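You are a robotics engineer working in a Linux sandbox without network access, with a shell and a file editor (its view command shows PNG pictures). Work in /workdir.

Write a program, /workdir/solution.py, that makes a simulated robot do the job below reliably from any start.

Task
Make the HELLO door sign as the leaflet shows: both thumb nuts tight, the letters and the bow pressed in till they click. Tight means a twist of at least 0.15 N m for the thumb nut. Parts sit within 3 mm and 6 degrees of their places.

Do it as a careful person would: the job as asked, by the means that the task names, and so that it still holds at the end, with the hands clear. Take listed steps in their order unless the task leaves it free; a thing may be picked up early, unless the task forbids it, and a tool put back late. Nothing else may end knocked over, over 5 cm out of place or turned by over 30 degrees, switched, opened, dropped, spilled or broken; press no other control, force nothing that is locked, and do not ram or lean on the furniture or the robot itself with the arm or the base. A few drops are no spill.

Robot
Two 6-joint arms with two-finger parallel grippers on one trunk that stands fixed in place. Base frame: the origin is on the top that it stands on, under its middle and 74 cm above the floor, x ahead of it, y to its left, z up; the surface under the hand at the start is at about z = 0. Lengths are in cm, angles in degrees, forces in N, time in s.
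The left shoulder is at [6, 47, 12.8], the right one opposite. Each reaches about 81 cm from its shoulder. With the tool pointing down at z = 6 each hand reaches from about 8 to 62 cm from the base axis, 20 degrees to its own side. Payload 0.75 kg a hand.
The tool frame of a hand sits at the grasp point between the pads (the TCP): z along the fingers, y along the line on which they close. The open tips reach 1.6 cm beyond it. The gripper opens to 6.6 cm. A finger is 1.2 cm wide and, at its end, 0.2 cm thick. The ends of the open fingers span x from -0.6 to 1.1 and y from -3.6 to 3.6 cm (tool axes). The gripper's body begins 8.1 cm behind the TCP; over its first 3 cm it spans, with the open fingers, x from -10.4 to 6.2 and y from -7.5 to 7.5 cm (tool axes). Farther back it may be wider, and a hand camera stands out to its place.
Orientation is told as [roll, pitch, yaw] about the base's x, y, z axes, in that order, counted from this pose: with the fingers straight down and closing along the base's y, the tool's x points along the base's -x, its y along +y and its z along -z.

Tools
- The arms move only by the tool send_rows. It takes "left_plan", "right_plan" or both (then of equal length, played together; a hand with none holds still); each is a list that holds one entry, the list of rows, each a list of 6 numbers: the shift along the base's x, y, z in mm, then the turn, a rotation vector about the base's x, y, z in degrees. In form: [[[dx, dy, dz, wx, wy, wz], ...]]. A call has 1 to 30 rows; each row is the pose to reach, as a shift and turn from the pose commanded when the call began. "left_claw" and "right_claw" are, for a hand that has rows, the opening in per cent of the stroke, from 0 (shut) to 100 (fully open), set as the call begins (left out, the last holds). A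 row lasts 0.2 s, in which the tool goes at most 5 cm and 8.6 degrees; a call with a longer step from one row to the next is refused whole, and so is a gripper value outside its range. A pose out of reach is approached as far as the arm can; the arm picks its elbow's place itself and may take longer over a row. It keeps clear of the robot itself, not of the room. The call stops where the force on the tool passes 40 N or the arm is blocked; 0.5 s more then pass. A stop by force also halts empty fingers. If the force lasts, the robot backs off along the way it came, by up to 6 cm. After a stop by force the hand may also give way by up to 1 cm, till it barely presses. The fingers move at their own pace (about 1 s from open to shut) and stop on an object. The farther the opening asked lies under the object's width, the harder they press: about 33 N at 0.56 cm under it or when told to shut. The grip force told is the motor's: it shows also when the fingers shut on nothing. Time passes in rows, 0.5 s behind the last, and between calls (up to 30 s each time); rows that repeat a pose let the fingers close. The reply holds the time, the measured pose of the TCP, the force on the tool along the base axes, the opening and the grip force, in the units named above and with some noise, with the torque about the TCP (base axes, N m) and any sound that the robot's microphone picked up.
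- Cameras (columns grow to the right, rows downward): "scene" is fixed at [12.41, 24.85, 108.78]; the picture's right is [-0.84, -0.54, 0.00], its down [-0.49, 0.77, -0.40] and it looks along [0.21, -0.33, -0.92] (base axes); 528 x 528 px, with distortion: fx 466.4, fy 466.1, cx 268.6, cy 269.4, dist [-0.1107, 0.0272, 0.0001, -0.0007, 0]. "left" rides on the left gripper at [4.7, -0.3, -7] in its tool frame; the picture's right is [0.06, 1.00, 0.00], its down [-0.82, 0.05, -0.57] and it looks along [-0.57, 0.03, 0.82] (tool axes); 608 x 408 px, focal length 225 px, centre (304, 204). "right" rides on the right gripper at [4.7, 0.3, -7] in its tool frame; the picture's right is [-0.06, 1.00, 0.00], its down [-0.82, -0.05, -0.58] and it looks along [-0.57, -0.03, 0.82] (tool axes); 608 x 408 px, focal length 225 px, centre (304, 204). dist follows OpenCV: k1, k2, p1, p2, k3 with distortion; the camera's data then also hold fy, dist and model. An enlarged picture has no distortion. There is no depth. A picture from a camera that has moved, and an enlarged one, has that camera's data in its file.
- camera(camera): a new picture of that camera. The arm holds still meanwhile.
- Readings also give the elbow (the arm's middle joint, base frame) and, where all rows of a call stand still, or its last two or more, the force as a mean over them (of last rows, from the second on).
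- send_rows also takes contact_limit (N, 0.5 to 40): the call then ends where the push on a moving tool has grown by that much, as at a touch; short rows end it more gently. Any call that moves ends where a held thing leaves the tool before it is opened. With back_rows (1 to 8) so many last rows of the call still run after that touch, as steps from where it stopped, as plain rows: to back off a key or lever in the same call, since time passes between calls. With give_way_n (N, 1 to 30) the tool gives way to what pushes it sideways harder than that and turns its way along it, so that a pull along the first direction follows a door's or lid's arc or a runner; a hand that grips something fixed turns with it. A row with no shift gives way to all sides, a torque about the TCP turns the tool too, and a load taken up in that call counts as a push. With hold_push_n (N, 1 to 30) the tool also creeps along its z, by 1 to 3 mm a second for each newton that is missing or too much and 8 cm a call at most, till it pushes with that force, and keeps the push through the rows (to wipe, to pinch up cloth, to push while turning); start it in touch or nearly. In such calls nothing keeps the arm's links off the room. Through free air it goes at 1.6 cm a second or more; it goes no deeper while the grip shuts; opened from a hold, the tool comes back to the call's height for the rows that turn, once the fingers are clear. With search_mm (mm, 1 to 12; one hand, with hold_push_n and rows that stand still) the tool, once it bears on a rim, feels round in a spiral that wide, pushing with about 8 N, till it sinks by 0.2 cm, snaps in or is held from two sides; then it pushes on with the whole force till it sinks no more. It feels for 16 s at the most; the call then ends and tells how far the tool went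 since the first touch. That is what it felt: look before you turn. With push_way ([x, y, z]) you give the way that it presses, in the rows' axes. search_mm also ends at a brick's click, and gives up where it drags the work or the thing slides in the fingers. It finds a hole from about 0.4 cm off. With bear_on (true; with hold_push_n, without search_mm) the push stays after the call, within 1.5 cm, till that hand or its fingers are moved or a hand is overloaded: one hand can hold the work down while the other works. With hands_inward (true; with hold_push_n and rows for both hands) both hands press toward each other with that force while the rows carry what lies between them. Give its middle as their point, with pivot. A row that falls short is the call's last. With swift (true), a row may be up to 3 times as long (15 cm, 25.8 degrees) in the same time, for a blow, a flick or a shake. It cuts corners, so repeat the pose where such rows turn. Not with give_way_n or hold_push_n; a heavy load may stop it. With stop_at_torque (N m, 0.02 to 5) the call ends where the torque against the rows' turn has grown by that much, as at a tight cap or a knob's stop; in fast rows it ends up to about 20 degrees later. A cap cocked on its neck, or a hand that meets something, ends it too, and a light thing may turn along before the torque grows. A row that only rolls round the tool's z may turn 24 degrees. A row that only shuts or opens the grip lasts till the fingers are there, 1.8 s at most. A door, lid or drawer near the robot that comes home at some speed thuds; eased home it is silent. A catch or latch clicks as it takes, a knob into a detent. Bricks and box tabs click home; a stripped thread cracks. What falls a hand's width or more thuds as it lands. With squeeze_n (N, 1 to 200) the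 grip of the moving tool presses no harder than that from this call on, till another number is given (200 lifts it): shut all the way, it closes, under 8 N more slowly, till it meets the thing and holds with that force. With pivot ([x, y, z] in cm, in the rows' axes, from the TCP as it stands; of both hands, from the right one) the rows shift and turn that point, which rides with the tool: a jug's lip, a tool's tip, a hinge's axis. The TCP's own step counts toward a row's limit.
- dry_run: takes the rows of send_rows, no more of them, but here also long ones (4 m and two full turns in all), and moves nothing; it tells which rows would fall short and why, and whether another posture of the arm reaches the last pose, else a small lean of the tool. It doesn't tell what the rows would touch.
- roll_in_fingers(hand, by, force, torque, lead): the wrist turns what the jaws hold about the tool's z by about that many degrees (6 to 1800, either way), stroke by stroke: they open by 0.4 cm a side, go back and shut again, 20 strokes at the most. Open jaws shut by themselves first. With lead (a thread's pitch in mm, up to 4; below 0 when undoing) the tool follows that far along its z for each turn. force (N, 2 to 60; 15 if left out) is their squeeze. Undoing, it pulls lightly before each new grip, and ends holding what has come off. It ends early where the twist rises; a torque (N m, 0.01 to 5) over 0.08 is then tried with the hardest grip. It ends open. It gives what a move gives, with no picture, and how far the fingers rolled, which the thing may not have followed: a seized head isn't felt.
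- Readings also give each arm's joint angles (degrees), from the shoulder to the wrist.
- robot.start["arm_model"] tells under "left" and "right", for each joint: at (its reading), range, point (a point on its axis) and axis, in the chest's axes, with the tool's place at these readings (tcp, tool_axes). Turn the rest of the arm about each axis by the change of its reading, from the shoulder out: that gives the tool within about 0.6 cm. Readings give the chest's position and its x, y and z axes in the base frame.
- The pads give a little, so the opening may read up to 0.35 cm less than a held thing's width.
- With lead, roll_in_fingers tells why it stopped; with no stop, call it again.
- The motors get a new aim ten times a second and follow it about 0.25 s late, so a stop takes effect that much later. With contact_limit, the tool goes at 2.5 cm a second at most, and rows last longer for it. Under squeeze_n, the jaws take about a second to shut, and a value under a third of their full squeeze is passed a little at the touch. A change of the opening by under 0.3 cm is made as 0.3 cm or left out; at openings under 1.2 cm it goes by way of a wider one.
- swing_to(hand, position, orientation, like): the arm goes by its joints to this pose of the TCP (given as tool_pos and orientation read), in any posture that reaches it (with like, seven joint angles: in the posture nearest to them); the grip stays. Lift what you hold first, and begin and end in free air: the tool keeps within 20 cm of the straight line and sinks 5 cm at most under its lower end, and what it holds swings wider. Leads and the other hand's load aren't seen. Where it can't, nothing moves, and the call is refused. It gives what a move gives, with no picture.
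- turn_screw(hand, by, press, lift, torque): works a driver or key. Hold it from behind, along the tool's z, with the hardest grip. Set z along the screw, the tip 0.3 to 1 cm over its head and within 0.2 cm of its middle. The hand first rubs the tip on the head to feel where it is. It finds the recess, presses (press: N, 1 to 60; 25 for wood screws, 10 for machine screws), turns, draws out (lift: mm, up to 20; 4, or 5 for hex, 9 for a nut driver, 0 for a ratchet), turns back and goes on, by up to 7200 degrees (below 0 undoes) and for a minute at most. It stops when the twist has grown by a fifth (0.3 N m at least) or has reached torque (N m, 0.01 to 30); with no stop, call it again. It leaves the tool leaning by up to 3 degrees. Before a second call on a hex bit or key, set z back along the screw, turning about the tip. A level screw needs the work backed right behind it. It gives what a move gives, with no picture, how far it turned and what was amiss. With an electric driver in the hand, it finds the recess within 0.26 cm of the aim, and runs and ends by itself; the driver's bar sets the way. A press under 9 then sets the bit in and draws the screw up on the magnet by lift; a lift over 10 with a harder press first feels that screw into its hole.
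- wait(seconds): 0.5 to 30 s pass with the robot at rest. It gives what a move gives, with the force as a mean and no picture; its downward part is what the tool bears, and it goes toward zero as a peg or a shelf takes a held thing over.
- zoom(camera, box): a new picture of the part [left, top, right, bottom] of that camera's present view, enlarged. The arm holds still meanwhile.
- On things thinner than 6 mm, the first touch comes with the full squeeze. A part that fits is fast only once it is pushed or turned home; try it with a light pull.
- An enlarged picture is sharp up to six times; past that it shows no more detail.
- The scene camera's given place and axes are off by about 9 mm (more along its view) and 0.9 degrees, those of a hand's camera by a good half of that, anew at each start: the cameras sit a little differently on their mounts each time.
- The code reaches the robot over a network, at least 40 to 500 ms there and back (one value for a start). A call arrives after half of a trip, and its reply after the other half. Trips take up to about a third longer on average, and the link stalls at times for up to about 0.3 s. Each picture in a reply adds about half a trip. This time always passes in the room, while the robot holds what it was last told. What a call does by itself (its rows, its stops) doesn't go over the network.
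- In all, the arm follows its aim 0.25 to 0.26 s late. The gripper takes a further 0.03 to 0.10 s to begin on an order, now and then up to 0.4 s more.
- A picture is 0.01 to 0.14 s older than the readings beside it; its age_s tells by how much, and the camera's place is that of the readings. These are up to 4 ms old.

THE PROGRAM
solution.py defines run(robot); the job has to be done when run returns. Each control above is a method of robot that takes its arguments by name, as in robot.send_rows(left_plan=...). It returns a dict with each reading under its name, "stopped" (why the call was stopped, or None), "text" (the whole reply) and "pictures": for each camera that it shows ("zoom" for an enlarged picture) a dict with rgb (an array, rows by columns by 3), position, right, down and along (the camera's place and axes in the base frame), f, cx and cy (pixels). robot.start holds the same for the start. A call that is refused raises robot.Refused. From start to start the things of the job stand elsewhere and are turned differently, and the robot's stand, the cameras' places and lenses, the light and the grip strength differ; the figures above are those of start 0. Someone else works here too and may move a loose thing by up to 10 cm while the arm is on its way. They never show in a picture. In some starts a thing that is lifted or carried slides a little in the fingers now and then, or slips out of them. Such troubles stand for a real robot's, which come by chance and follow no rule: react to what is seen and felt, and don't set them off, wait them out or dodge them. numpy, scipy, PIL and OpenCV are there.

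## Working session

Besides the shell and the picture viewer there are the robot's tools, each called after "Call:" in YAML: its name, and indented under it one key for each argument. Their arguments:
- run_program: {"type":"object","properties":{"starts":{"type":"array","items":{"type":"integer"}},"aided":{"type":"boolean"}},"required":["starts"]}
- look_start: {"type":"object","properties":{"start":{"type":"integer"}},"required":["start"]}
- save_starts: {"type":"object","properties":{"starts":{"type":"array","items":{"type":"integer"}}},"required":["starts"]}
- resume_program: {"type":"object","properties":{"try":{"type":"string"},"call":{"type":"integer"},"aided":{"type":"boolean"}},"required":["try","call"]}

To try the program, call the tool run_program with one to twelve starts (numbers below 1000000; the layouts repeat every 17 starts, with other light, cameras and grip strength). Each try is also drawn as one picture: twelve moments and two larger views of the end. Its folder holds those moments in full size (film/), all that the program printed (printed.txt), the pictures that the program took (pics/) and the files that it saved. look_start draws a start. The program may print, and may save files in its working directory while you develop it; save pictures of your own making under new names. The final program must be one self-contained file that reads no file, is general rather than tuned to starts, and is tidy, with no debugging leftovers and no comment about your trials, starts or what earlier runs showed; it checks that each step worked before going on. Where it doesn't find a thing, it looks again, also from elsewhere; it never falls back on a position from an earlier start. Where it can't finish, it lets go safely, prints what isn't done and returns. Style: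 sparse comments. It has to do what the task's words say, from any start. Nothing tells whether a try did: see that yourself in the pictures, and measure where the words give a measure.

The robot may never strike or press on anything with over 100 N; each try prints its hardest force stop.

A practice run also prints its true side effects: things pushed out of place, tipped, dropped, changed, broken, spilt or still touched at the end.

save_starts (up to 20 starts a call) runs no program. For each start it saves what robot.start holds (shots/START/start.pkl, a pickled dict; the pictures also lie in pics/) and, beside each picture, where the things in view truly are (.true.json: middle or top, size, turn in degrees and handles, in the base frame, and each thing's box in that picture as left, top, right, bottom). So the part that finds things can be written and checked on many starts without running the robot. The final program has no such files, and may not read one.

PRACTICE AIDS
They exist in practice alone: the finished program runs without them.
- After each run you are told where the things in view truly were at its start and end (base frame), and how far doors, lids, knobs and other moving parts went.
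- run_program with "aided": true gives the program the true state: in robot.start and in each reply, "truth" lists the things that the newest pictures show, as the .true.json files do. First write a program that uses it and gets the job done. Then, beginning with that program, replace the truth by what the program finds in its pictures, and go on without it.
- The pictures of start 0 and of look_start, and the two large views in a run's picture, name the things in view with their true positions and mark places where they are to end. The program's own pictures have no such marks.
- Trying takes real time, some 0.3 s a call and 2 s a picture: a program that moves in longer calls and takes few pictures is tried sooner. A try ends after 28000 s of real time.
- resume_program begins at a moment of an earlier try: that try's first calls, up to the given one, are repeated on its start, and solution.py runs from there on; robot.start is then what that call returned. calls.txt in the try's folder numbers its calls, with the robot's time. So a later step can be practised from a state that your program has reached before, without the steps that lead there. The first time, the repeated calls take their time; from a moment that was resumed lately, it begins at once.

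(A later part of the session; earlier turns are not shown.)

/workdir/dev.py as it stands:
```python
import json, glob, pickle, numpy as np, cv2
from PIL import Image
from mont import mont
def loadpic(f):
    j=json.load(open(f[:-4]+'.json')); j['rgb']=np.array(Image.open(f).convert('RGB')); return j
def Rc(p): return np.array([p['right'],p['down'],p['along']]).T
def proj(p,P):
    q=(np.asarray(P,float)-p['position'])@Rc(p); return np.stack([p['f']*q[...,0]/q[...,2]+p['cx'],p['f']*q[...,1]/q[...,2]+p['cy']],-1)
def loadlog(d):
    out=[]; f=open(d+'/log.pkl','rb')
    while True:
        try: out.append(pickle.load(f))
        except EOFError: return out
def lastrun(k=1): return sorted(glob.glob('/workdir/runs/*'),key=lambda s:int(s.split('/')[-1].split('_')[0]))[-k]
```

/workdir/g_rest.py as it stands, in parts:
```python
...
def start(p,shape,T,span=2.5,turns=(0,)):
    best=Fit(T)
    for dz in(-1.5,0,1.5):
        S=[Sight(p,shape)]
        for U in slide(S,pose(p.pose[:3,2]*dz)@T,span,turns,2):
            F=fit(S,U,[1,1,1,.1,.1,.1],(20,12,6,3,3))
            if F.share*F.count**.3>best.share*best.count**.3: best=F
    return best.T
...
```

```bash
cd /workdir && cat src/e_find.py src/e_grasp.py dbg.py build.py x8.py
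```

```text
# ---------------------------------------------------------------- finding things

RIM = Shape(DISC.faces, WHITE)


def find_round(pic):
    """The round's middle, wherever it lies on the table."""
    fits = []
    for x in (25, 45):
        for y in (-30, -10, 10, 30):
            near = slide([Sight(pic, RIM)], flat(x, y, ROUND_TOP, 0), 16)[0]
            near = pose(pic.on_level(pic.project(near[:3, 3]), ROUND_TOP))
            fits.append(fit([Sight(pic, RIM)], near, [3, 3, 1.5, 0.015, 0.015, 0.01], (8, 4, 3)))
    return max(fits, key=lambda f: f.share * min(f.count, 50))


def turn_round(pic, T):
    """The round's whole pose, by its grooves, studs and peg."""
    sd = [1, 1, 1.5, 0.01, 0.01, 0.1]
    T = fit([Sight(pic, RIM)], T, sd[:5] + [0.001], (12, 6, 3)).T
    marks = [Sight(pic, PEG), Sight(pic, STUDS)]

    def score(U):
        return sum(s.residuals(U, 4)[1].mean() for s in marks if s.measure(U, 5, 3))

    turns = sorted((T @ turn(Z * a * DEG) for a in range(0, 360, 3)), key=score)[-3:]
    return max((fit(marks + [Sight(pic, DISC)], U, sd, (6, 4, 3)) for U in turns), key=lambda f: f.share)


LETTERS = "HELO"
# half length, turns to try, and ways to lie (tilt about x and y, height of the origin over the ground)
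LYING = {"plank": (15, range(0, 360, 6), [(0, 0, 0)]),
         "leaf": (9.5, range(0, 180, 10), [(0, 0, 0)]),
         "bow": (5, range(0, 360, 20), [(26, 0, 0), (14, 20, 0), (14, -20, 0), (-45, 0, 0)]),
         "nut": (1.5, [0], [(0, 0, 0)]),
         "H": (2.9, range(0, 180, 15), [(0, 0, 0)]), "O": (2.9, range(0, 180, 15), [(0, 0, 0)]),
         "E": (2.9, range(0, 360, 15), [(0, 0, 0)]), "L": (2.9, range(0, 360, 15), [(0, 0, 0)])}


def tint_map(view, name):
    """The part's tint over its usual level in the view, within the range that a part shows."""
    level = np.log(view.smooth + 10) @ SHAPES[name].tint
    if name == "nut":
        glint = int(2.2 * view.f / view.pose[2, 3]) | 1
        level = cv2.morphologyEx(level, cv2.MORPH_CLOSE, cv2.getStructuringElement(cv2.MORPH_ELLIPSE, (glint, glint)))
    clear = (view.hidden == 0) & (view.smooth.max(2) > 22)
    usual = np.percentile(level[clear], 35) if clear.any() else 0
    return np.where(clear, np.clip(level - usual, -0.1, 0.45), 0).astype(np.float32)


def likeness(level, figure, margin):
    """How much the map looks like the figure on a plain ground, for each place of the figure's box."""
    support = np.zeros_like(figure)
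    cv2.fillConvexPoly(support, cv2.boxPoints(cv2.minAreaRect(cv2.findNonZero(figure))).round().astype(np.int32), 1)
    support = cv2.dilate(support, cv2.getStructuringElement(cv2.MORPH_ELLIPSE, (2 * margin + 1,) * 2))
    x, y, w, h = cv2.boundingRect(support)
    figure, support = (m[y:y + h, x:x + w].astype(np.float32) for m in (figure, support))
    support /= support.sum()
    share = (figure * support).sum()
    mean, square, together = (cv2.matchTemplate(a, b, cv2.TM_CCORR) for a, b in
                              ((level, support), (level ** 2, support), (level, (figure - share) * support)))
    score = together / np.sqrt(share * (1 - share) * (np.maximum(square - mean ** 2, 0) + 0.04 ** 2) + 1e-9)
    return score, (x, y)


class Part:
    def __init__(self, name, T, score=0.0):
        self.name, self.T, self.score = name, T, score

    @property
    def shape(self):
        return SHAPES[self.name]

    @property
    def middle(self):
        return apply(self.T, self.shape.middle)


def judge(pic, name, T):
    """How well a part at this pose explains the colours round it, up to 1."""
    half = LYING[name][0]
    view = pic.plan(apply(T, SHAPES[name].middle), 1.5 * half + 3, 0.06 + half / 60)
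    figure = SHAPES[name].draw(np.zeros_like(view.hidden), view, T)
    if (figure & view.hidden).sum() >= 0.6 * figure.sum():
        return 0.0
    score, (x, y) = likeness(tint_map(view, name), figure & ~view.hidden, 6)
    return float(score[y, x])


def identify(pic, names, at, span):
    """The part, out of those named, that the picture shows within span of this point."""
    half = LYING[names[0]][0]
    cell = 0.08 + half / 35
    view = pic.plan(at, 1.25 * half + span + 1.5, cell)
    level = tint_map(view, names[0])
    guesses = []
    for name in names:
        shape = SHAPES[name]
        for tx, ty, _ in LYING[name][2]:
            for yaw in LYING[name][1]:
                T = flat(*at, yaw * DEG) @ turn(np.array([tx, ty, 0]) * DEG) @ pose(-shape.middle)
                score, corner = likeness(level, shape.draw(np.zeros_like(view.hidden), view, T), 4)
                _, best, _, place = cv2.minMaxLoc(score)
                guesses.append((best, name, pose(np.r_[(np.array(place) - corner) * (cell, -cell), 0]) @ T))
    guesses.sort(key=lambda g: -g[0])
    parts = []
    for best, name, T in guesses[:5]:
        if best > max(0.35, guesses[0][0] - 0.12):
            found = fit_part([pic], name, T, 0.5)
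            parts.append(Part(name, found.T, (judge(pic, name, found.T) + found.share) / 2))
    return max(parts, key=lambda p: p.score, default=Part(names[0], pose(at)))


def fit_part(pics, name, T, off):
    """Fits a lying part whose outline may be off by so many cm."""
    shape, half = SHAPES[name], LYING[name][0]
    centre = pose(shape.middle)
    tilt = 0.25 if name == "bow" else min(0.15, 0.6 / half)
    reach = int(np.clip(off * pics[-1].f / norm(pics[-1].pose[:3, 3] - T[:3, 3]), 4, 24))
    found = fit([Sight(pic, shape, offset=inv(centre)) for pic in pics], T @ centre,
                [1, 1, 0.7, tilt, tilt, 0.01 if name == "nut" else 0.3], (reach, reach * 2 // 3 + 1, 4, 3), spacing=3)
    found.T = found.T @ inv(centre)
    return found


def fit_close(pic, name, T, sd, more=()):
    """Fits a part that is seen from close by; where it has slipped from T, looks round there."""
    centre = pose(SHAPES[name].middle)
    sights = [Sight(pic, shape) for shape in CLOSE[name]] + list(more)
    for sight in sights:
        sight.offset = inv(centre)
    reach, sd = int(pic.f / 40) + 4, np.array(sd)
    spins = [turn(Z * a * DEG) for a in ((0, -5, 5) if name == "nut" else (0,))]
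    found = max((fit(sights, T @ centre @ S, sd, (reach, reach // 2 + 1, 4, 3)) for S in spins), key=lambda f: f.share)
    if found.share < 0.8:
        moved = slide([Sight(pic, SHAPES[name], offset=inv(centre))], T @ centre, 1.5)[0]
        found = max([found] + [fit(sights, moved @ S, 3 * sd, (2 * reach, reach, reach // 2 + 1, 4, 3)) for S in spins],
                    key=lambda f: f.share)
    show([s for s in sights if s.pic is pic], found.T, name)  #dbg
    found.T = found.T @ inv(centre)
    return found


def search(pic, names, at, span, allowed):
    """All parts of these names that the picture shows within span of this point, the best first."""
    half = LYING[names[0]][0]
    size, cell = min(half / 1.7, 3), 0.3
    at = np.array([at[0], at[1], BOARD_TOP + 0.8])
    view = pic.plan(at, span + 3, cell)
    level = tint_map(view, names[0])
    spots = cv2.GaussianBlur(level, (0, 0), size / cell) - cv2.GaussianBlur(level, (0, 0), 2.5 * size / cell)
    top = (spots == cv2.dilate(spots, np.ones((int(half / cell) | 1,) * 2))) & (spots > 0.025)
    places = [view.on_level(ij[::-1], at[2]) for ij in np.argwhere(top)[np.argsort(-spots[top])]]
    places = [p for p in places if allowed(p)][:9 if half < 4 else 3]
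    parts = []
    for part in sorted((identify(pic, names, p, 0.6 * half) for p in places), key=lambda p: -p.score):
        if part.score > 0.6 and allowed(part.middle) and all(norm(part.middle - p.middle) > half for p in parts):
            parts.append(part)
    return parts


# ---------------------------------------------------------------- choosing a grasp

PAD = np.array([0.36, 0, TIP - 0.5])
# width between the fingers, places along the part, height of the fingertips over its origin
HOLDS = {"plank": (5.8, [0], 0.3), "leaf": (2.55, [0], 0.65), "bow": (1.9, [0], 2.8), "nut": (2.6, [0], 0.45),
         "H": (4.4, [-1.27, 1.27], 0.7), "E": (4.4, [0, -1.2, 1.2], 0.7), "L": (4.4, [-1.27], 0.7), "O": (4.4, [0], 0.7)}
# how high over its seat the part enters, how true it has to be there, and its half length
ENTRY = {"plank": (STUD_TOP, 0.07, 13), "nut": (STUD_TOP - PLANK_TOP, 0.04, 0), "leaf": (PEG_TOP, 0.04, 0.7),
         "bow": (1.5, 0.03, 0), **{name: (POCKET_DEPTH, 0.035, 2) for name in LETTERS}}
FRAME = {name: np.r_[level_ring(box(w, h), 0), level_ring(box(w, h), top)] for name, w, h, top in
         [("nut", 3.2, 3.2, NUT_TOP), ("leaf", 7, 5, HUB_TOP), ("bow", 7, 8, BOW_TOP)] + [(n, 5, 6.6, LETTER_TOP) for n in LETTERS]}
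BODY = np.array([(x, y, z) for x in (-10.4, -2, 6.2) for y in (-7.5, 0, 7.5) for z in (-8.1, -14)])


def open_for(name):
    return min(HOLDS[name][0] + 1.1, STROKE)


def twins(name):
    """The turns that leave the part looking the same."""
    count = {"nut": 12, "H": 2, "O": 2, "leaf": 2}.get(name, 1)
    return [turn(Z * 2 * np.pi * k / count) for k in range(count)]


def grasps(name):
    """Poses of the tool in the part's frame, each with what it costs."""
    _, places, height = HOLDS[name]
    pad = PAD * (0.15 if name == "nut" else 1, 1, 1)
    for x in places:
        for spin in twins("nut" if name == "nut" else "O"):
            for tilt in (0, -12, 12, -24, 24, -36, 36):
                G = pose((x, 0, height + 0.5)) @ spin @ pose(R=DOWN) @ turn(Y * tilt * DEG) @ pose(-pad)
                yield G, (tilt / 9) ** 2 + 0.2 * abs(x)


def finger_points(opening):
    return np.array([(x, side * (opening / 2 + out), z) for side in (-1, 1)
                     for x, out, z in ((-0.15, 0, TIP), (0.9, 0, TIP), (-0.15, 0.2, TIP), (0.9, 0.2, TIP),
                                       (-0.6, 0.8, 0.3), (1.1, 0.8, 0.3), (-1, 1.3, -0.7), (1.3, 1.3, -0.7))])


def distance_to(part, points):
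    """How far the points lie outside the box round the part."""
    low, high = part.shape.a.min(0), part.shape.a.max(0)
    P = apply(inv(part.T), points)
    return np.maximum(low - P, P - high).max(1).min()


import pickle as _pickle
np.set_printoptions(precision=2, suppress=True, linewidth=200)
_D = dict(n=0, t=0.0, k=0, truth={})
_logf, _tracef = open("log.txt", "w"), open("trace.pkl", "wb")


def log(*a):
    print(f"[{_D['n']} {_D['t']:.0f}s]", *[round(x, 2) if isinstance(x, float) else x for x in a], file=_logf, flush=True)


def trace(*a):
    _pickle.dump((_D["n"],) + a, _tracef); _tracef.flush()


def show(sights, T, name=""):
    pic = sights[0].pic
    im = pic.rgb.astype(np.uint8).copy()
    im[sights[0].mask > 0, 2] = 110
    for s in sights:
        if not s.measure(T, 3, 5):
            continue
        miss, w, J = s.residuals(T, 1.2)
        for p, m, ww in zip(pic.project(apply(T, s.P)), miss, w):
            c = (0, 255, 0) if ww > 0 and abs(m) < 1 else (0, 200, 255) if ww > 0 and abs(m) < 2 else (255, 0, 0)
            cv2.circle(im, tuple((p * 8).astype(int)), 8, c, -1, cv2.LINE_AA, 3)
    _D["k"] += 1
    cv2.imwrite(f"o{_D['n']:04d}_{_D['k']:03d}{name}.jpg", im[..., ::-1])


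def keep(pic, tag, **more):
    _D["k"] += 1
    d = {k: v for k, v in pic.__dict__.items() if k != "smooth" and not k.startswith("_")}
    d["rgb"] = pic.rgb.astype(np.uint8)
    _pickle.dump((d, more), open(f"k{_D['n']:04d}_{_D['k']:03d}_{tag}.pkl", "wb"))


class Logged:
    def __init__(s, r):
        s._r = r; s.start = r.start; s.Refused = r.Refused
        s._f = open("log.pkl", "wb"); s._put("start", {}, r.start)

    def _put(s, name, kw, r):
        r = dict(r)
        r["pictures"] = {c: {k: v for k, v in p.items() if k != "rgb"} for c, p in r.get("pictures", {}).items()}
        _D["t"] = r.get("time", _D["t"])
        if "truth" in r:
            _D["truth"] = r["truth"]
        _pickle.dump((name, kw, r), s._f); s._f.flush()

    def __getattr__(s, name):
        def f(**kw):
            _D["n"] += 1
            r = getattr(s._r, name)(**kw); s._put(name, kw, r)
            extra = [l for l in r.get("text", "").split("\n") if l and not l.startswith(("time", "left_", "right_", "chest", "right joints allow", "left joints allow"))]
            if extra and name not in ("camera", "zoom"):
                log("  <" + name + ">", " | ".join(extra)[:300])
            return r
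        return f


def _freeze(x):
    if isinstance(x, (Job, Arm, Part, Picture)):
        return {"__c": type(x).__name__, **{k: _freeze(v) for k, v in x.__dict__.items() if k not in ("robot", "rgb", "smooth", "hidden", "heard")}}
    if isinstance(x, list):
        return [_freeze(v) for v in x]
    if isinstance(x, dict):
        return {k: _freeze(v) for k, v in x.items()}
    return x


def _thaw(x, robot):
    if isinstance(x, dict) and "__c" in x:
        o = object.__new__(globals()[x["__c"]])
        o.__dict__.update({k: _thaw(v, robot) for k, v in x.items() if k != "__c"})
        if x["__c"] in ("Job", "Arm"):
            o.robot, o.heard = robot, ""
        return o
    if isinstance(x, list):
        return [_thaw(v, robot) for v in x]
    if isinstance(x, dict):
        return {k: _thaw(v, robot) for k, v in x.items()}
    return x


def checkpoint(job, tag, **more):
    log("checkpoint", tag)
    _pickle.dump((_D["n"], _freeze(job), more), open(f"cp_{tag}.pkl", "wb"))


def restore(robot):
    import base64
    n, job, more = _pickle.loads(base64.b64decode(_CP))
    _D["n"] = n
    return _thaw(job, robot), more


def truth(robot, camera="scene"):
    r = robot.camera(camera=camera)
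    log("truth", [(t["name"][:10], t["centre"], t["yaw"], t["tilt"]) for t in r.get("truth", []) if "board" not in t["name"]])


def G6(A, B):
    return gap(A, B) / ([1] * 3 + [DEG] * 3)
"""python3 build.py [test file | final]"""
import sys,glob
mode=sys.argv[1] if len(sys.argv)>1 else 'dev'
src=''.join(open(f).read() for f in sorted(glob.glob('/workdir/src/*.py')))
if mode=='final': src=''.join(l for l in src.splitlines(True) if not l.rstrip().endswith('#dbg'))
else:
    src+=open('/workdir/dbg.py').read()
    if mode!='dev': src+='\n\n'+open(mode).read()
    if len(sys.argv)>2:
        import base64; src+='\n_CP=%r\n'%base64.b64encode(open(sys.argv[2],'rb').read())
    src+='\n\n_run = run\n\n\ndef run(robot):\n    _run(Logged(robot))\n'
compile(src,'solution.py','exec'); open('/workdir/solution.py','w').write(src)
def run(robot):
    j=Job(robot); j.survey()
    j.calibrate(j.right); j.rest(j.right)
    j.calibrate(j.left); j.rest(j.left)
    j.put_plank(); j.rest(j.right)
    j.put_nut(1); j.put_nut(-1)
    checkpoint(j,'nutted')
    for k in range(5): j.put_letter(k)
    checkpoint(j,'lettered')
```

View /workdir/start0/pics/000_scene.png

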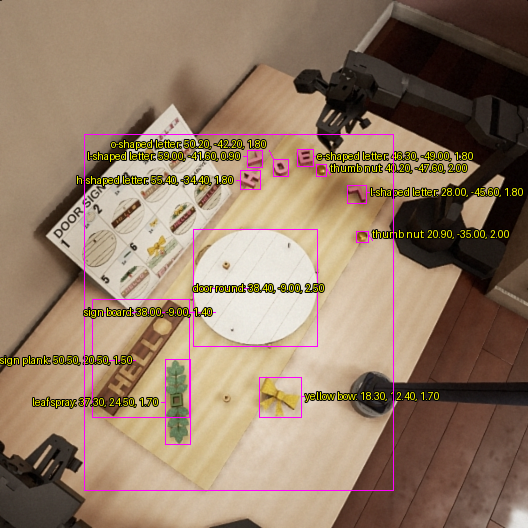

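```bash
cd /workdir && grep -n "" runs/017_start0/log.txt | sed -n '25,110p' | cut -c1-210
```

```text
25:[60 117s] PECK plank 0 [ 0.06  0.01 -0.    0.24  0.07 -0.15] depth 0.08 [-0.16  0.05  2.02 -0.12  0.03  0.16] [-1.7 -3.9 -2.3]
26:[63 120s] round 0.96 188 [-0.    0.02  0.01 -0.03  0.04  0.01] [0.03 0.02 0.01 0.08 0.09 0.18]
27:[63 120s] in hand plank 0.9 486 [ 0.   -0.    0.02 -0.04  0.16  0.02] [0.26 0.06 0.05]
28:[65 124s] PECK plank 1 [ 0.06 -0.01  0.   -0.18 -0.29 -0.06] depth 0.12 [-0.08  0.02  1.98  0.24  0.31  0.07] [ 0.4 -0.1 -1.1]
29:[68 128s] round 0.95 188 [ 0.01  0.01 -0.   -0.03  0.03  0.02] [0.03 0.02 0.01 0.08 0.1  0.18]
30:[68 128s] in hand plank 0.89 485 [ 0.   -0.    0.   -0.12 -0.18 -0.  ] [0.27 0.06 0.05]
31:[70 131s] PECK plank 2 [-0.03  0.   -0.   -0.15 -0.09  0.06] depth 0.37 [ 0.1  -0.16  1.73 -0.17 -0.28 -0.05] [-2.9 -4.6 -3.1]
32:[71 134s] down [-0.04  0.01 -0.08 -0.18 -0.07  0.07]
33:[76 144s] known [('leaf', 0.89, array([37.1 , 24.44,  2.91])), ('bow', 0.89, array([18.28, 12.06,  2.63])), ('nut', 0.96, array([ 41.23, -47.47,   1.83])), ('nut', 0.94, array([ 21.82, -35.11,   1.79])), ('L
34:[78 148s] inspect nut [ 41.23 -47.47   1.83] [('nut', 0.92, array([ 40.51, -47.61,   2.49]), 3)]
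35:[80 150s] pre-grasp nut 0.0 0.96 [-0.03 -0.   -0.23  1.78 -3.2   1.76] 0.6 2.26
36:[82 154s] at grasp [ 0.01 -0.05  0.14 -0.03  0.18 -0.17]
37:[83 156s] gripped 2.43 [-0.06 -0.02  0.09 -0.24  0.09 -0.27]
38:[88 167s] round 0.98 269 [-0.   -0.2   0.05  0.    0.12  0.17] [0.01 0.01 0.02 0.09 0.09 0.06]
39:[89 167s] in hand nut 0.93 180 [ 0.03 -0.05 -0.17 -0.22 -1.31 -0.14] [0.32 0.23 0.31]
40:[89 167s] mouth 0.75 31 [0.02 0.05 0.   0.   0.   0.  ] [0.01 0.01 0.02 0.11 0.11 0.11]
41:[94 176s] PECK nut 0 [ 0.04 -0.04  0.   -0.32 -0.09 -0.06] depth 0.21 [-0.01  0.07  0.69  0.51  0.2   0.06] [-1.8 -1.9  2.3]
42:[94 176s] checkpoint nut1
43:[102 195s] stroke 0 [ 0.07 -0.05  2.44] 2.38
44:[108 213s] stroke 1 [-0.06 -0.12  2.42] 2.46
45:[114 232s] stroke 2 [0.04 0.01 2.44] 2.48
46:[120 251s] stroke 3 [ 0.11 -0.01  2.45] 2.5
47:[126 271s] stroke 4 [ 0.05 -0.03  2.43] 2.53
48:[132 291s] stroke 5 [ 0.   -0.04  2.44] 2.53
49:[138 310s] stroke 6 [ 0.07 -0.02  2.42] 2.55
50:[139 314s]   <send_rows> stopped in row 8 (right hand): the torque grew by the amount asked; the commanded pose is now the measured one
51:[139 314s] stopped right stopped in row 8 (right hand): the torque grew by the amount asked; the commanded pose is now the measured one []
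52:[139 314s] twist -0.23 -106 2.46
53:[140 315s] twist 0.32 -101 2.44
54:[146 329s] inspect nut [ 21.82 -35.11   1.79] [('nut', 0.94, array([ 21.24, -34.84,   2.08]), 1)]
55:[148 335s] pre-grasp nut 2.6 0.87 [ 0.07 -0.05  0.06  1.86 -1.47  5.57] 1.1 2.14
56:[153 344s] at grasp [ 0.09  0.05  0.1  -0.4   0.2   0.1 ]
57:[154 346s] gripped 2.42 [ 0.08  0.03  0.05 -0.31 -0.01  0.1 ]
58:[157 350s] round 0.6 79 [-0.22 -0.24  0.08  0.06  0.08  0.11] [0.15 0.11 0.08 0.16 0.16 0.69]
59:[158 350s] in hand nut 0.88 182 [-0.02  0.05 -0.18  0.52 -0.5   0.32] [0.3  0.36 0.46]
60:[158 350s] mouth 0.0 0 [0. 0. 0. 0. 0. 0.] [  9.     9.     9.   515.66 515.66 515.66]
61:[163 361s] PECK nut 0 [-0.   -0.02 -0.    0.09  0.03 -0.24] depth 0.06 [ 0.02  0.04  0.84 -0.26 -0.08  0.21] [ 2.8  5.8 -0.1]
62:[165 363s] round 1.0 179 [-0.07  0.43 -0.03  0.18 -0.07 -0.51] [0.03 0.03 0.03 0.09 0.15 0.16]
63:[166 363s] in hand nut 0.85 245 [ 0.   -0.03  0.02 -0.4  -0.44 -0.43] [0.21 0.25 0.31]
64:[166 363s] mouth 0.79 23 [-0.03 -0.12 -0.    0.    0.   -0.  ] [0.01 0.01 0.02 0.11 0.11 0.11]
65:[177 381s] PECK nut 1 [ 0.03 -0.02 -0.    0.16 -0.05 -0.35] depth 0.44 [ 0.    0.02  0.46 -0.55  0.11  0.33] [3.2 6.9 2.4]
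66:[177 381s] checkpoint nut-1
67:[183 397s] stroke 0 [-0.2  -0.17  2.69] 2.53
68:[189 415s] stroke 1 [-0.16 -0.19  2.59] 2.52
69:[195 435s] stroke 2 [-0.23 -0.25  2.58] 2.53
70:[201 454s] stroke 3 [-0.16 -0.21  2.51] 2.48
71:[207 474s] stroke 4 [-0.11 -0.15  2.71] 2.5
72:[213 494s] stroke 5 [-0.03 -0.08  3.08] 2.43
73:[219 512s] stroke 6 [-0.15 -0.27  2.77] 2.5
74:[225 534s] stroke 7 [-0.04 -0.2   2.66] 2.5
75:[226 536s]   <send_rows> stopped in row 7 (right hand): the held thing left the tool; the commanded pose is now the measured one
76:[226 536s] stopped right stopped in row 7 (right hand): the held thing left the tool; the commanded pose is now the measured one []
77:[226 536s] twist -0.02 -115 0.0
78:[233 555s] stroke 8 [ 0.46 -0.48  3.29] 0.0
79:[235 559s] checkpoint nutted
80:[237 564s] inspect H [ 56.36 -34.28   1.43] [('H', 0.94, array([ 55.04, -35.72,   1.63]), 4)]
81:[240 572s] pre-grasp H 1.1 0.92 [-0.1   0.05  0.07  0.65  4.81  0.36] 1.0 1.69
82:[243 577s] at grasp [ 0.02 -0.03 -0.09  0.32 -0.06 -0.04]
83:[244 580s] gripped 4.28 [ 0.04 -0.01 -0.14  0.32  0.04 -0.04]
84:[247 583s] round 0.0 0 [0. 0. 0. 0. 0. 0.] [  9.     9.     9.   515.66 515.66 515.66]
85:[248 583s] in hand H 0.92 196 [-0.18  0.04 -0.04  0.23  1.04  0.15] [0.67 0.46 0.46]
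86:[248 583s] mouth 0.0 0 [0. 0. 0. 0. 0. 0.] [  9.     9.     9.   515.66 515.66 515.66]
87:[262 609s] PECK H 0 [-0.08 -0.    0.   -0.68  0.39 -0.19] depth 0.13 [-0.   -0.01  0.31  0.89 -0.54  0.29] [-2.7 -5.2 -2. ]
88:[265 613s] round 0.11 223 [ 0.04 -0.05 -0.01 -0.01  0.    0.72] [0.12 0.09 0.05 0.17 0.17 0.66]
89:[266 613s] in hand H 0.85 325 [-0.04 -0.   -0.02  0.    1.    0.03] [0.33 0.25 0.23]
90:[266 613s] mouth 0.14 537 [-0.12 -0.09  0.06 -0.01  0.02  0.25] [0.01 0.02 0.04 0.23 0.23 0.33]
91:[280 636s] PECK H 1 [ 0.1   0.11 -0.   -0.09  0.1  -0.01] depth 0.04 [-0.11 -0.15  0.4   0.03 -0.28 -0.1 ] [ -7.6 -12.7  -2.4]
92:[282 638s] round 0.14 226 [-0.09  0.07  0.04 -0.    0.03  1.68] [0.13 0.05 0.07 0.16 0.17 0.49]
93:[283 638s] in hand H 0.28 515 [-0.49 -0.63 -0.04 -6.58 -3.37  3.86] [0.48 0.31 0.3 ]
94:[283 638s] mouth 0.13 463 [ 0.22  0.12 -0.1  -0.   -0.    0.02] [0.01 0.01 0.05 0.22 0.22 0.29]
95:[287 646s] PECK H 2 [ 0.03 -0.01 -0.    0.2   0.62 -0.02] depth 0.03 [-0.    0.    0.41 -0.08 -0.67  0.03] [-0.6 -1.3  0.6]
96:[290 649s] round 0.08 240 [ 0.28 -0.16 -0.04 -0.   -0.02  0.7 ] [0.17 0.12 0.07 0.17 0.17 0.84]
97:[291 649s] in hand H 0.36 353 [ 0.99  0.44  0.63  5.55  3.09 -2.41] [0.63 0.56 0.42]
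98:[291 649s] mouth 0.07 480 [-0.   -0.13 -0.04 -0.01  0.   -0.17] [0.15 0.01 0.07 0.23 0.23 0.42]
99:[299 664s] PECK H 3 [ 0.03 -0.03  0.   -0.13 -0.28 -0.06] depth -0.31 [ 0.02  0.29  0.75  0.59 -0.09 -0.24] [ -8.8 -14.4  -3.4]
100:[301 665s] round 0.12 229 [-0.01 -0.06  0.03 -0.01  0.02  1.15] [0.13 0.06 0.07 0.17 0.17 0.52]
101:[302 665s] in hand H 0.4 523 [ 0.13  0.01  0.09 -0.03 -1.42 -0.67] [0.38 0.19 0.23]
102:[302 665s] mouth 0.1 383 [ 0.06  0.11 -0.05 -0.   -0.    0.16] [0.02 0.02 0.06 0.23 0.23 0.27]
103:[311 681s] PECK H 4 [-0.03 -0.03  0.   -0.47  0.44  0.11] depth -0.35 [-0.07  0.38  0.79  1.13 -0.18 -0.32] [1.5 1.1 5.3]
104:[314 685s] round 0.1 220 [ 0.18 -0.19  0.02  0.    0.    0.67] [0.16 0.1  0.05 0.17 0.17 0.7 ]
105:[315 685s] in hand H 0.52 254 [-0.95  0.01 -0.08 -2.15 14.92  1.38] [0.59 0.41 0.26]
106:[315 685s] mouth 0.12 557 [0.14 0.1  0.02 0.   0.01 0.75] [0.01 0.01 0.04 0.23 0.23 0.33]
```

```bash
cd /workdir && cat devv.py && python3 - <<'E'
import pickle,numpy as np
s=pickle.load(open('shots/0/start.pkl','rb'))
m=s['arm_model']['right']
for k in m: print(k,m[k])
print(s['text'][:1500])
E
```

```text
import sys,os
from dev import *
for _f in sorted(glob.glob('/workdir/src/[a-e]*.py')): exec(compile(open(_f).read(),_f,'exec'))
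from scipy.optimize import least_squares
np.set_printoptions(precision=3,suppress=True,linewidth=200)
def P_(f): return Picture(loadpic(f))
def darkmask(pic,th=45):
    m=(pic.smooth.max(2)<th).astype(np.uint8)
    m=cv2.morphologyEx(m,cv2.MORPH_OPEN,np.ones((7,7),np.uint8))
    pic.hidden=cv2.dilate(m,np.ones((13,13),np.uint8)); return pic
def overlay(items,scale=1,img=None):
    pic=items[0][0].pic
    im=cv2.resize(pic.rgb.astype(np.uint8),None,fx=scale,fy=scale,interpolation=cv2.INTER_CUBIC)
    im[cv2.resize(items[0][0].mask,None,fx=scale,fy=scale,interpolation=cv2.INTER_NEAREST)>0,2]=110
    for s,T in items:
        if not s.measure(T,3,5): continue
        miss,w,J=s.residuals(T,1.2); uv=pic.project(apply(T,s.P))
        for p,m,ww in zip(uv,miss,w):
            c=(0,255,0) if ww>0 and abs(m)<1 else (255,255,0) if ww>0 and abs(m)<2 else (255,0,0)
            cv2.circle(im,tuple((((p+.5)*scale-.5)*8).astype(int)),8,c,-1,cv2.LINE_AA,3)
    return im
def bundle(g,views,rounds=(6,4,3,3),gsd=0.3,verbose=True):
    """views: dict(make=g->[Sight], T, sd?, prior?); joint refinement of geometry g and poses"""
    g=np.array(g,float); g0=g.copy(); gsd=np.ones(len(g))*gsd
    for reach in rounds:
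        H=np.diag(1/gsd**2); b=H@(g0-g)
        for v in views:
            S=v['make'](g); pert=[v['make'](g+np.eye(len(g))[k]*1e-3) for k in range(len(g))]
            sd=np.array(v.get('sd',[2,2,2,.3,.3,.3])); prior=v.get('prior',v['T'])
            f=fit(S,v['T'],sd,(reach,reach),prior); v['T']=f.T; v['fit']=f; v['S']=S
            A=np.diag(1/sd**2); B=np.zeros((6,len(g))); C=np.zeros((len(g),len(g))); ra=A@gap(f.T,prior); rc=np.zeros(len(g))
            for si,s in enumerate(S):
                if not s.measure(f.T,reach,4): continue
                sc=max(1.2,reach*.4); miss,w,J=s.residuals(f.T,sc); w=w*s.shape.weight/sc**2
                def segs(q):
                    sh=q.shape; a,b=(sh.a,sh.b) if sh.lines is None else (np.r_[sh.a,sh.lines[:,0]],np.r_[sh.b,sh.lines[:,1]])
                    return apply(q.offset,a),apply(q.offset,b)
                a,bb=segs(s); d=bb-a
                tt=np.clip(((s.P[:,None]-a)*d).sum(2)/((d*d).sum(1)+1e-12),0,1); e=np.linalg.norm(a+tt[...,None]*d-s.P[:,None],axis=2).argmin(1); tt=tt[np.arange(len(e)),e][:,None]
                G=np.zeros((len(e),len(g)))
                for k in range(len(g)):
                    a2,b2=segs(pert[k][si]); G[:,k]=(((a2-a)[e]*(1-tt)+(b2-bb)[e]*tt)*J[:,:3]).sum(1)/1e-3
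                A+=J.T@(J*w[:,None]);B+=J.T@(G*w[:,None]);C+=G.T@(G*w[:,None]);ra+=J.T@(w*miss);rc+=G.T@(w*miss)
            Ai=np.linalg.inv(A); H+=C-B.T@Ai@B; b+=rc-B.T@Ai@ra
        g=g+np.linalg.solve(H,b)
    if verbose: print('g',g,'\nsd',np.sqrt(np.diag(np.linalg.inv(H))),'\nshare',np.array([v['fit'].share for v in views]).round(2))
    return g
R0=np.diag([-1.,1,-1])
def toolof(r,h): return pose(r[h+'_tool_pos'],Rotation.from_euler('xyz',r[h+'_orientation'],degrees=True).as_matrix()@R0)
def logged_pics(d):
    """[(Picture, camera name, last reading, file)] of a logged run"""
    L=loadlog(d); out=[]; files={}
    for f in glob.glob(d+'/pics/*.json'):
        if 'true' in f: continue
        j=json.load(open(f)); files[(tuple(np.round(j['position'],2)),round(j['f'],1),round(j['cx']),round(j['cy']))]=files.get((tuple(np.round(j['position'],2)),round(j['f'],1),round(j['cx']),round(j['cy'])),[])+[f[:-5]+'.png']
    last=L[0][2]
    for n,kw,r in L:
        if 'right_tool_pos' in r: last=r
        for c,p in r['pictures'].items():
            k=(tuple(np.round(p['position'],2)),round(p['f'],1),round(p['cx']),round(p['cy']))
            if k not in files or not files[k]: continue
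            files[k].sort(); f=files[k].pop(0)
            out.append((P_(f),kw.get('camera',c),last,f))
    return out
def grid(p,k=1.3,stepp=50):
    im=cv2.resize(p.rgb.astype(np.uint8),None,fx=k,fy=k,interpolation=cv2.INTER_CUBIC); W,H=p.size
    for x in range(0,W,stepp):
        cv2.putText(im,str(x),(int(x*k),10),0,.35,(255,0,0))
        for y in range(0,H,stepp): cv2.drawMarker(im,(int(x*k),int(y*k)),(0,120,255),cv2.MARKER_CROSS,7)
    for y in range(0,H,stepp): cv2.putText(im,str(y),(0,int(y*k)),0,.35,(255,0,0))
    return im
def kept(f):
    d,more=pickle.load(open(f,'rb')); p=Picture.__new__(Picture); p.__dict__.update(d); p.rgb=p.rgb.astype(np.float32); p.smooth=cv2.GaussianBlur(p.rgb,(0,0),.7); p.more=more; return p
def traces(d):
    out=[]; f=open(d+'/trace.pkl','rb')
    while True:
        try: out.append(pickle.load(f))
        except EOFError: return out
at [16.18, -11.75, 0.0, 91.43, -0.06, 100.85, 16.02]
range [[-175.0, 175.0], [-104.0, 70.0], [0.0, 0.0], [2.0, 178.0], [-175.0, 175.0], [-105.0, 126.0], [-175.0, 175.0]]
point [[6.0, -47.0, -4.8], [6.0, -47.0, 0.0], [6.0, -47.0, 0.0], [5.73, -47.08, 30.59], [24.63, -41.6, 34.17], [34.08, -38.86, 35.96], [33.99, -38.89, 25.49]]
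axis [[0.0, 0.0, 1.0], [-0.2786, 0.9604, 0.0], [0.0, 0.0, 0.0], [-0.2786, 0.9604, 0.0], [0.9449, 0.2741, 0.1791], [-0.2784, 0.9605, -0.0011], [-0.0087, -0.0036, -1.0]]
slides [False, False, False, False, False, False, False]
tcp [33.91, -38.93, 15.99]
tool_axes [[-1.0, -0.0017, 0.0079], [-0.0017, 1.0, -0.0036], [-0.0079, -0.0036, -1.0]]
time: 0.0
left_tool_pos: [39.7, 46.96, 28.23]
left_orientation: [0.1, 0.6, 0.1]
left_ft_force: [-0.2, -0.1, -0.2]
left_wrist_torque: [-0.03, 0.01, 0.01]
left_opening: 6.6
left_finger_force: 0.1
left_joint angles: [0.1, -3.1, 0.0, 83.3, -0.1, 100.5, 0.1]
left_elbow: [10.38, 46.99, 43.11]
right_tool_pos: [33.9, -38.92, 28.8]
right_orientation: [-0.2, 0.5, 0.1]
right_ft_force: [-0.2, -0.3, 0.5]
right_wrist_torque: [0.0, 0.01, -0.03]
right_opening: 6.6
right_finger_force: 0.1
right_joint angles: [16.2, -11.8, 0.0, 91.4, -0.1, 100.9, 16.0]
right_elbow: [5.71, -47.1, 43.41]
chest position: [0.0, 0.02, 12.78]
chest axes: [[1.0, -0.0002, 0.0], [0.0002, 1.0, 0.0], [0.0, 0.0, 1.0]]
```

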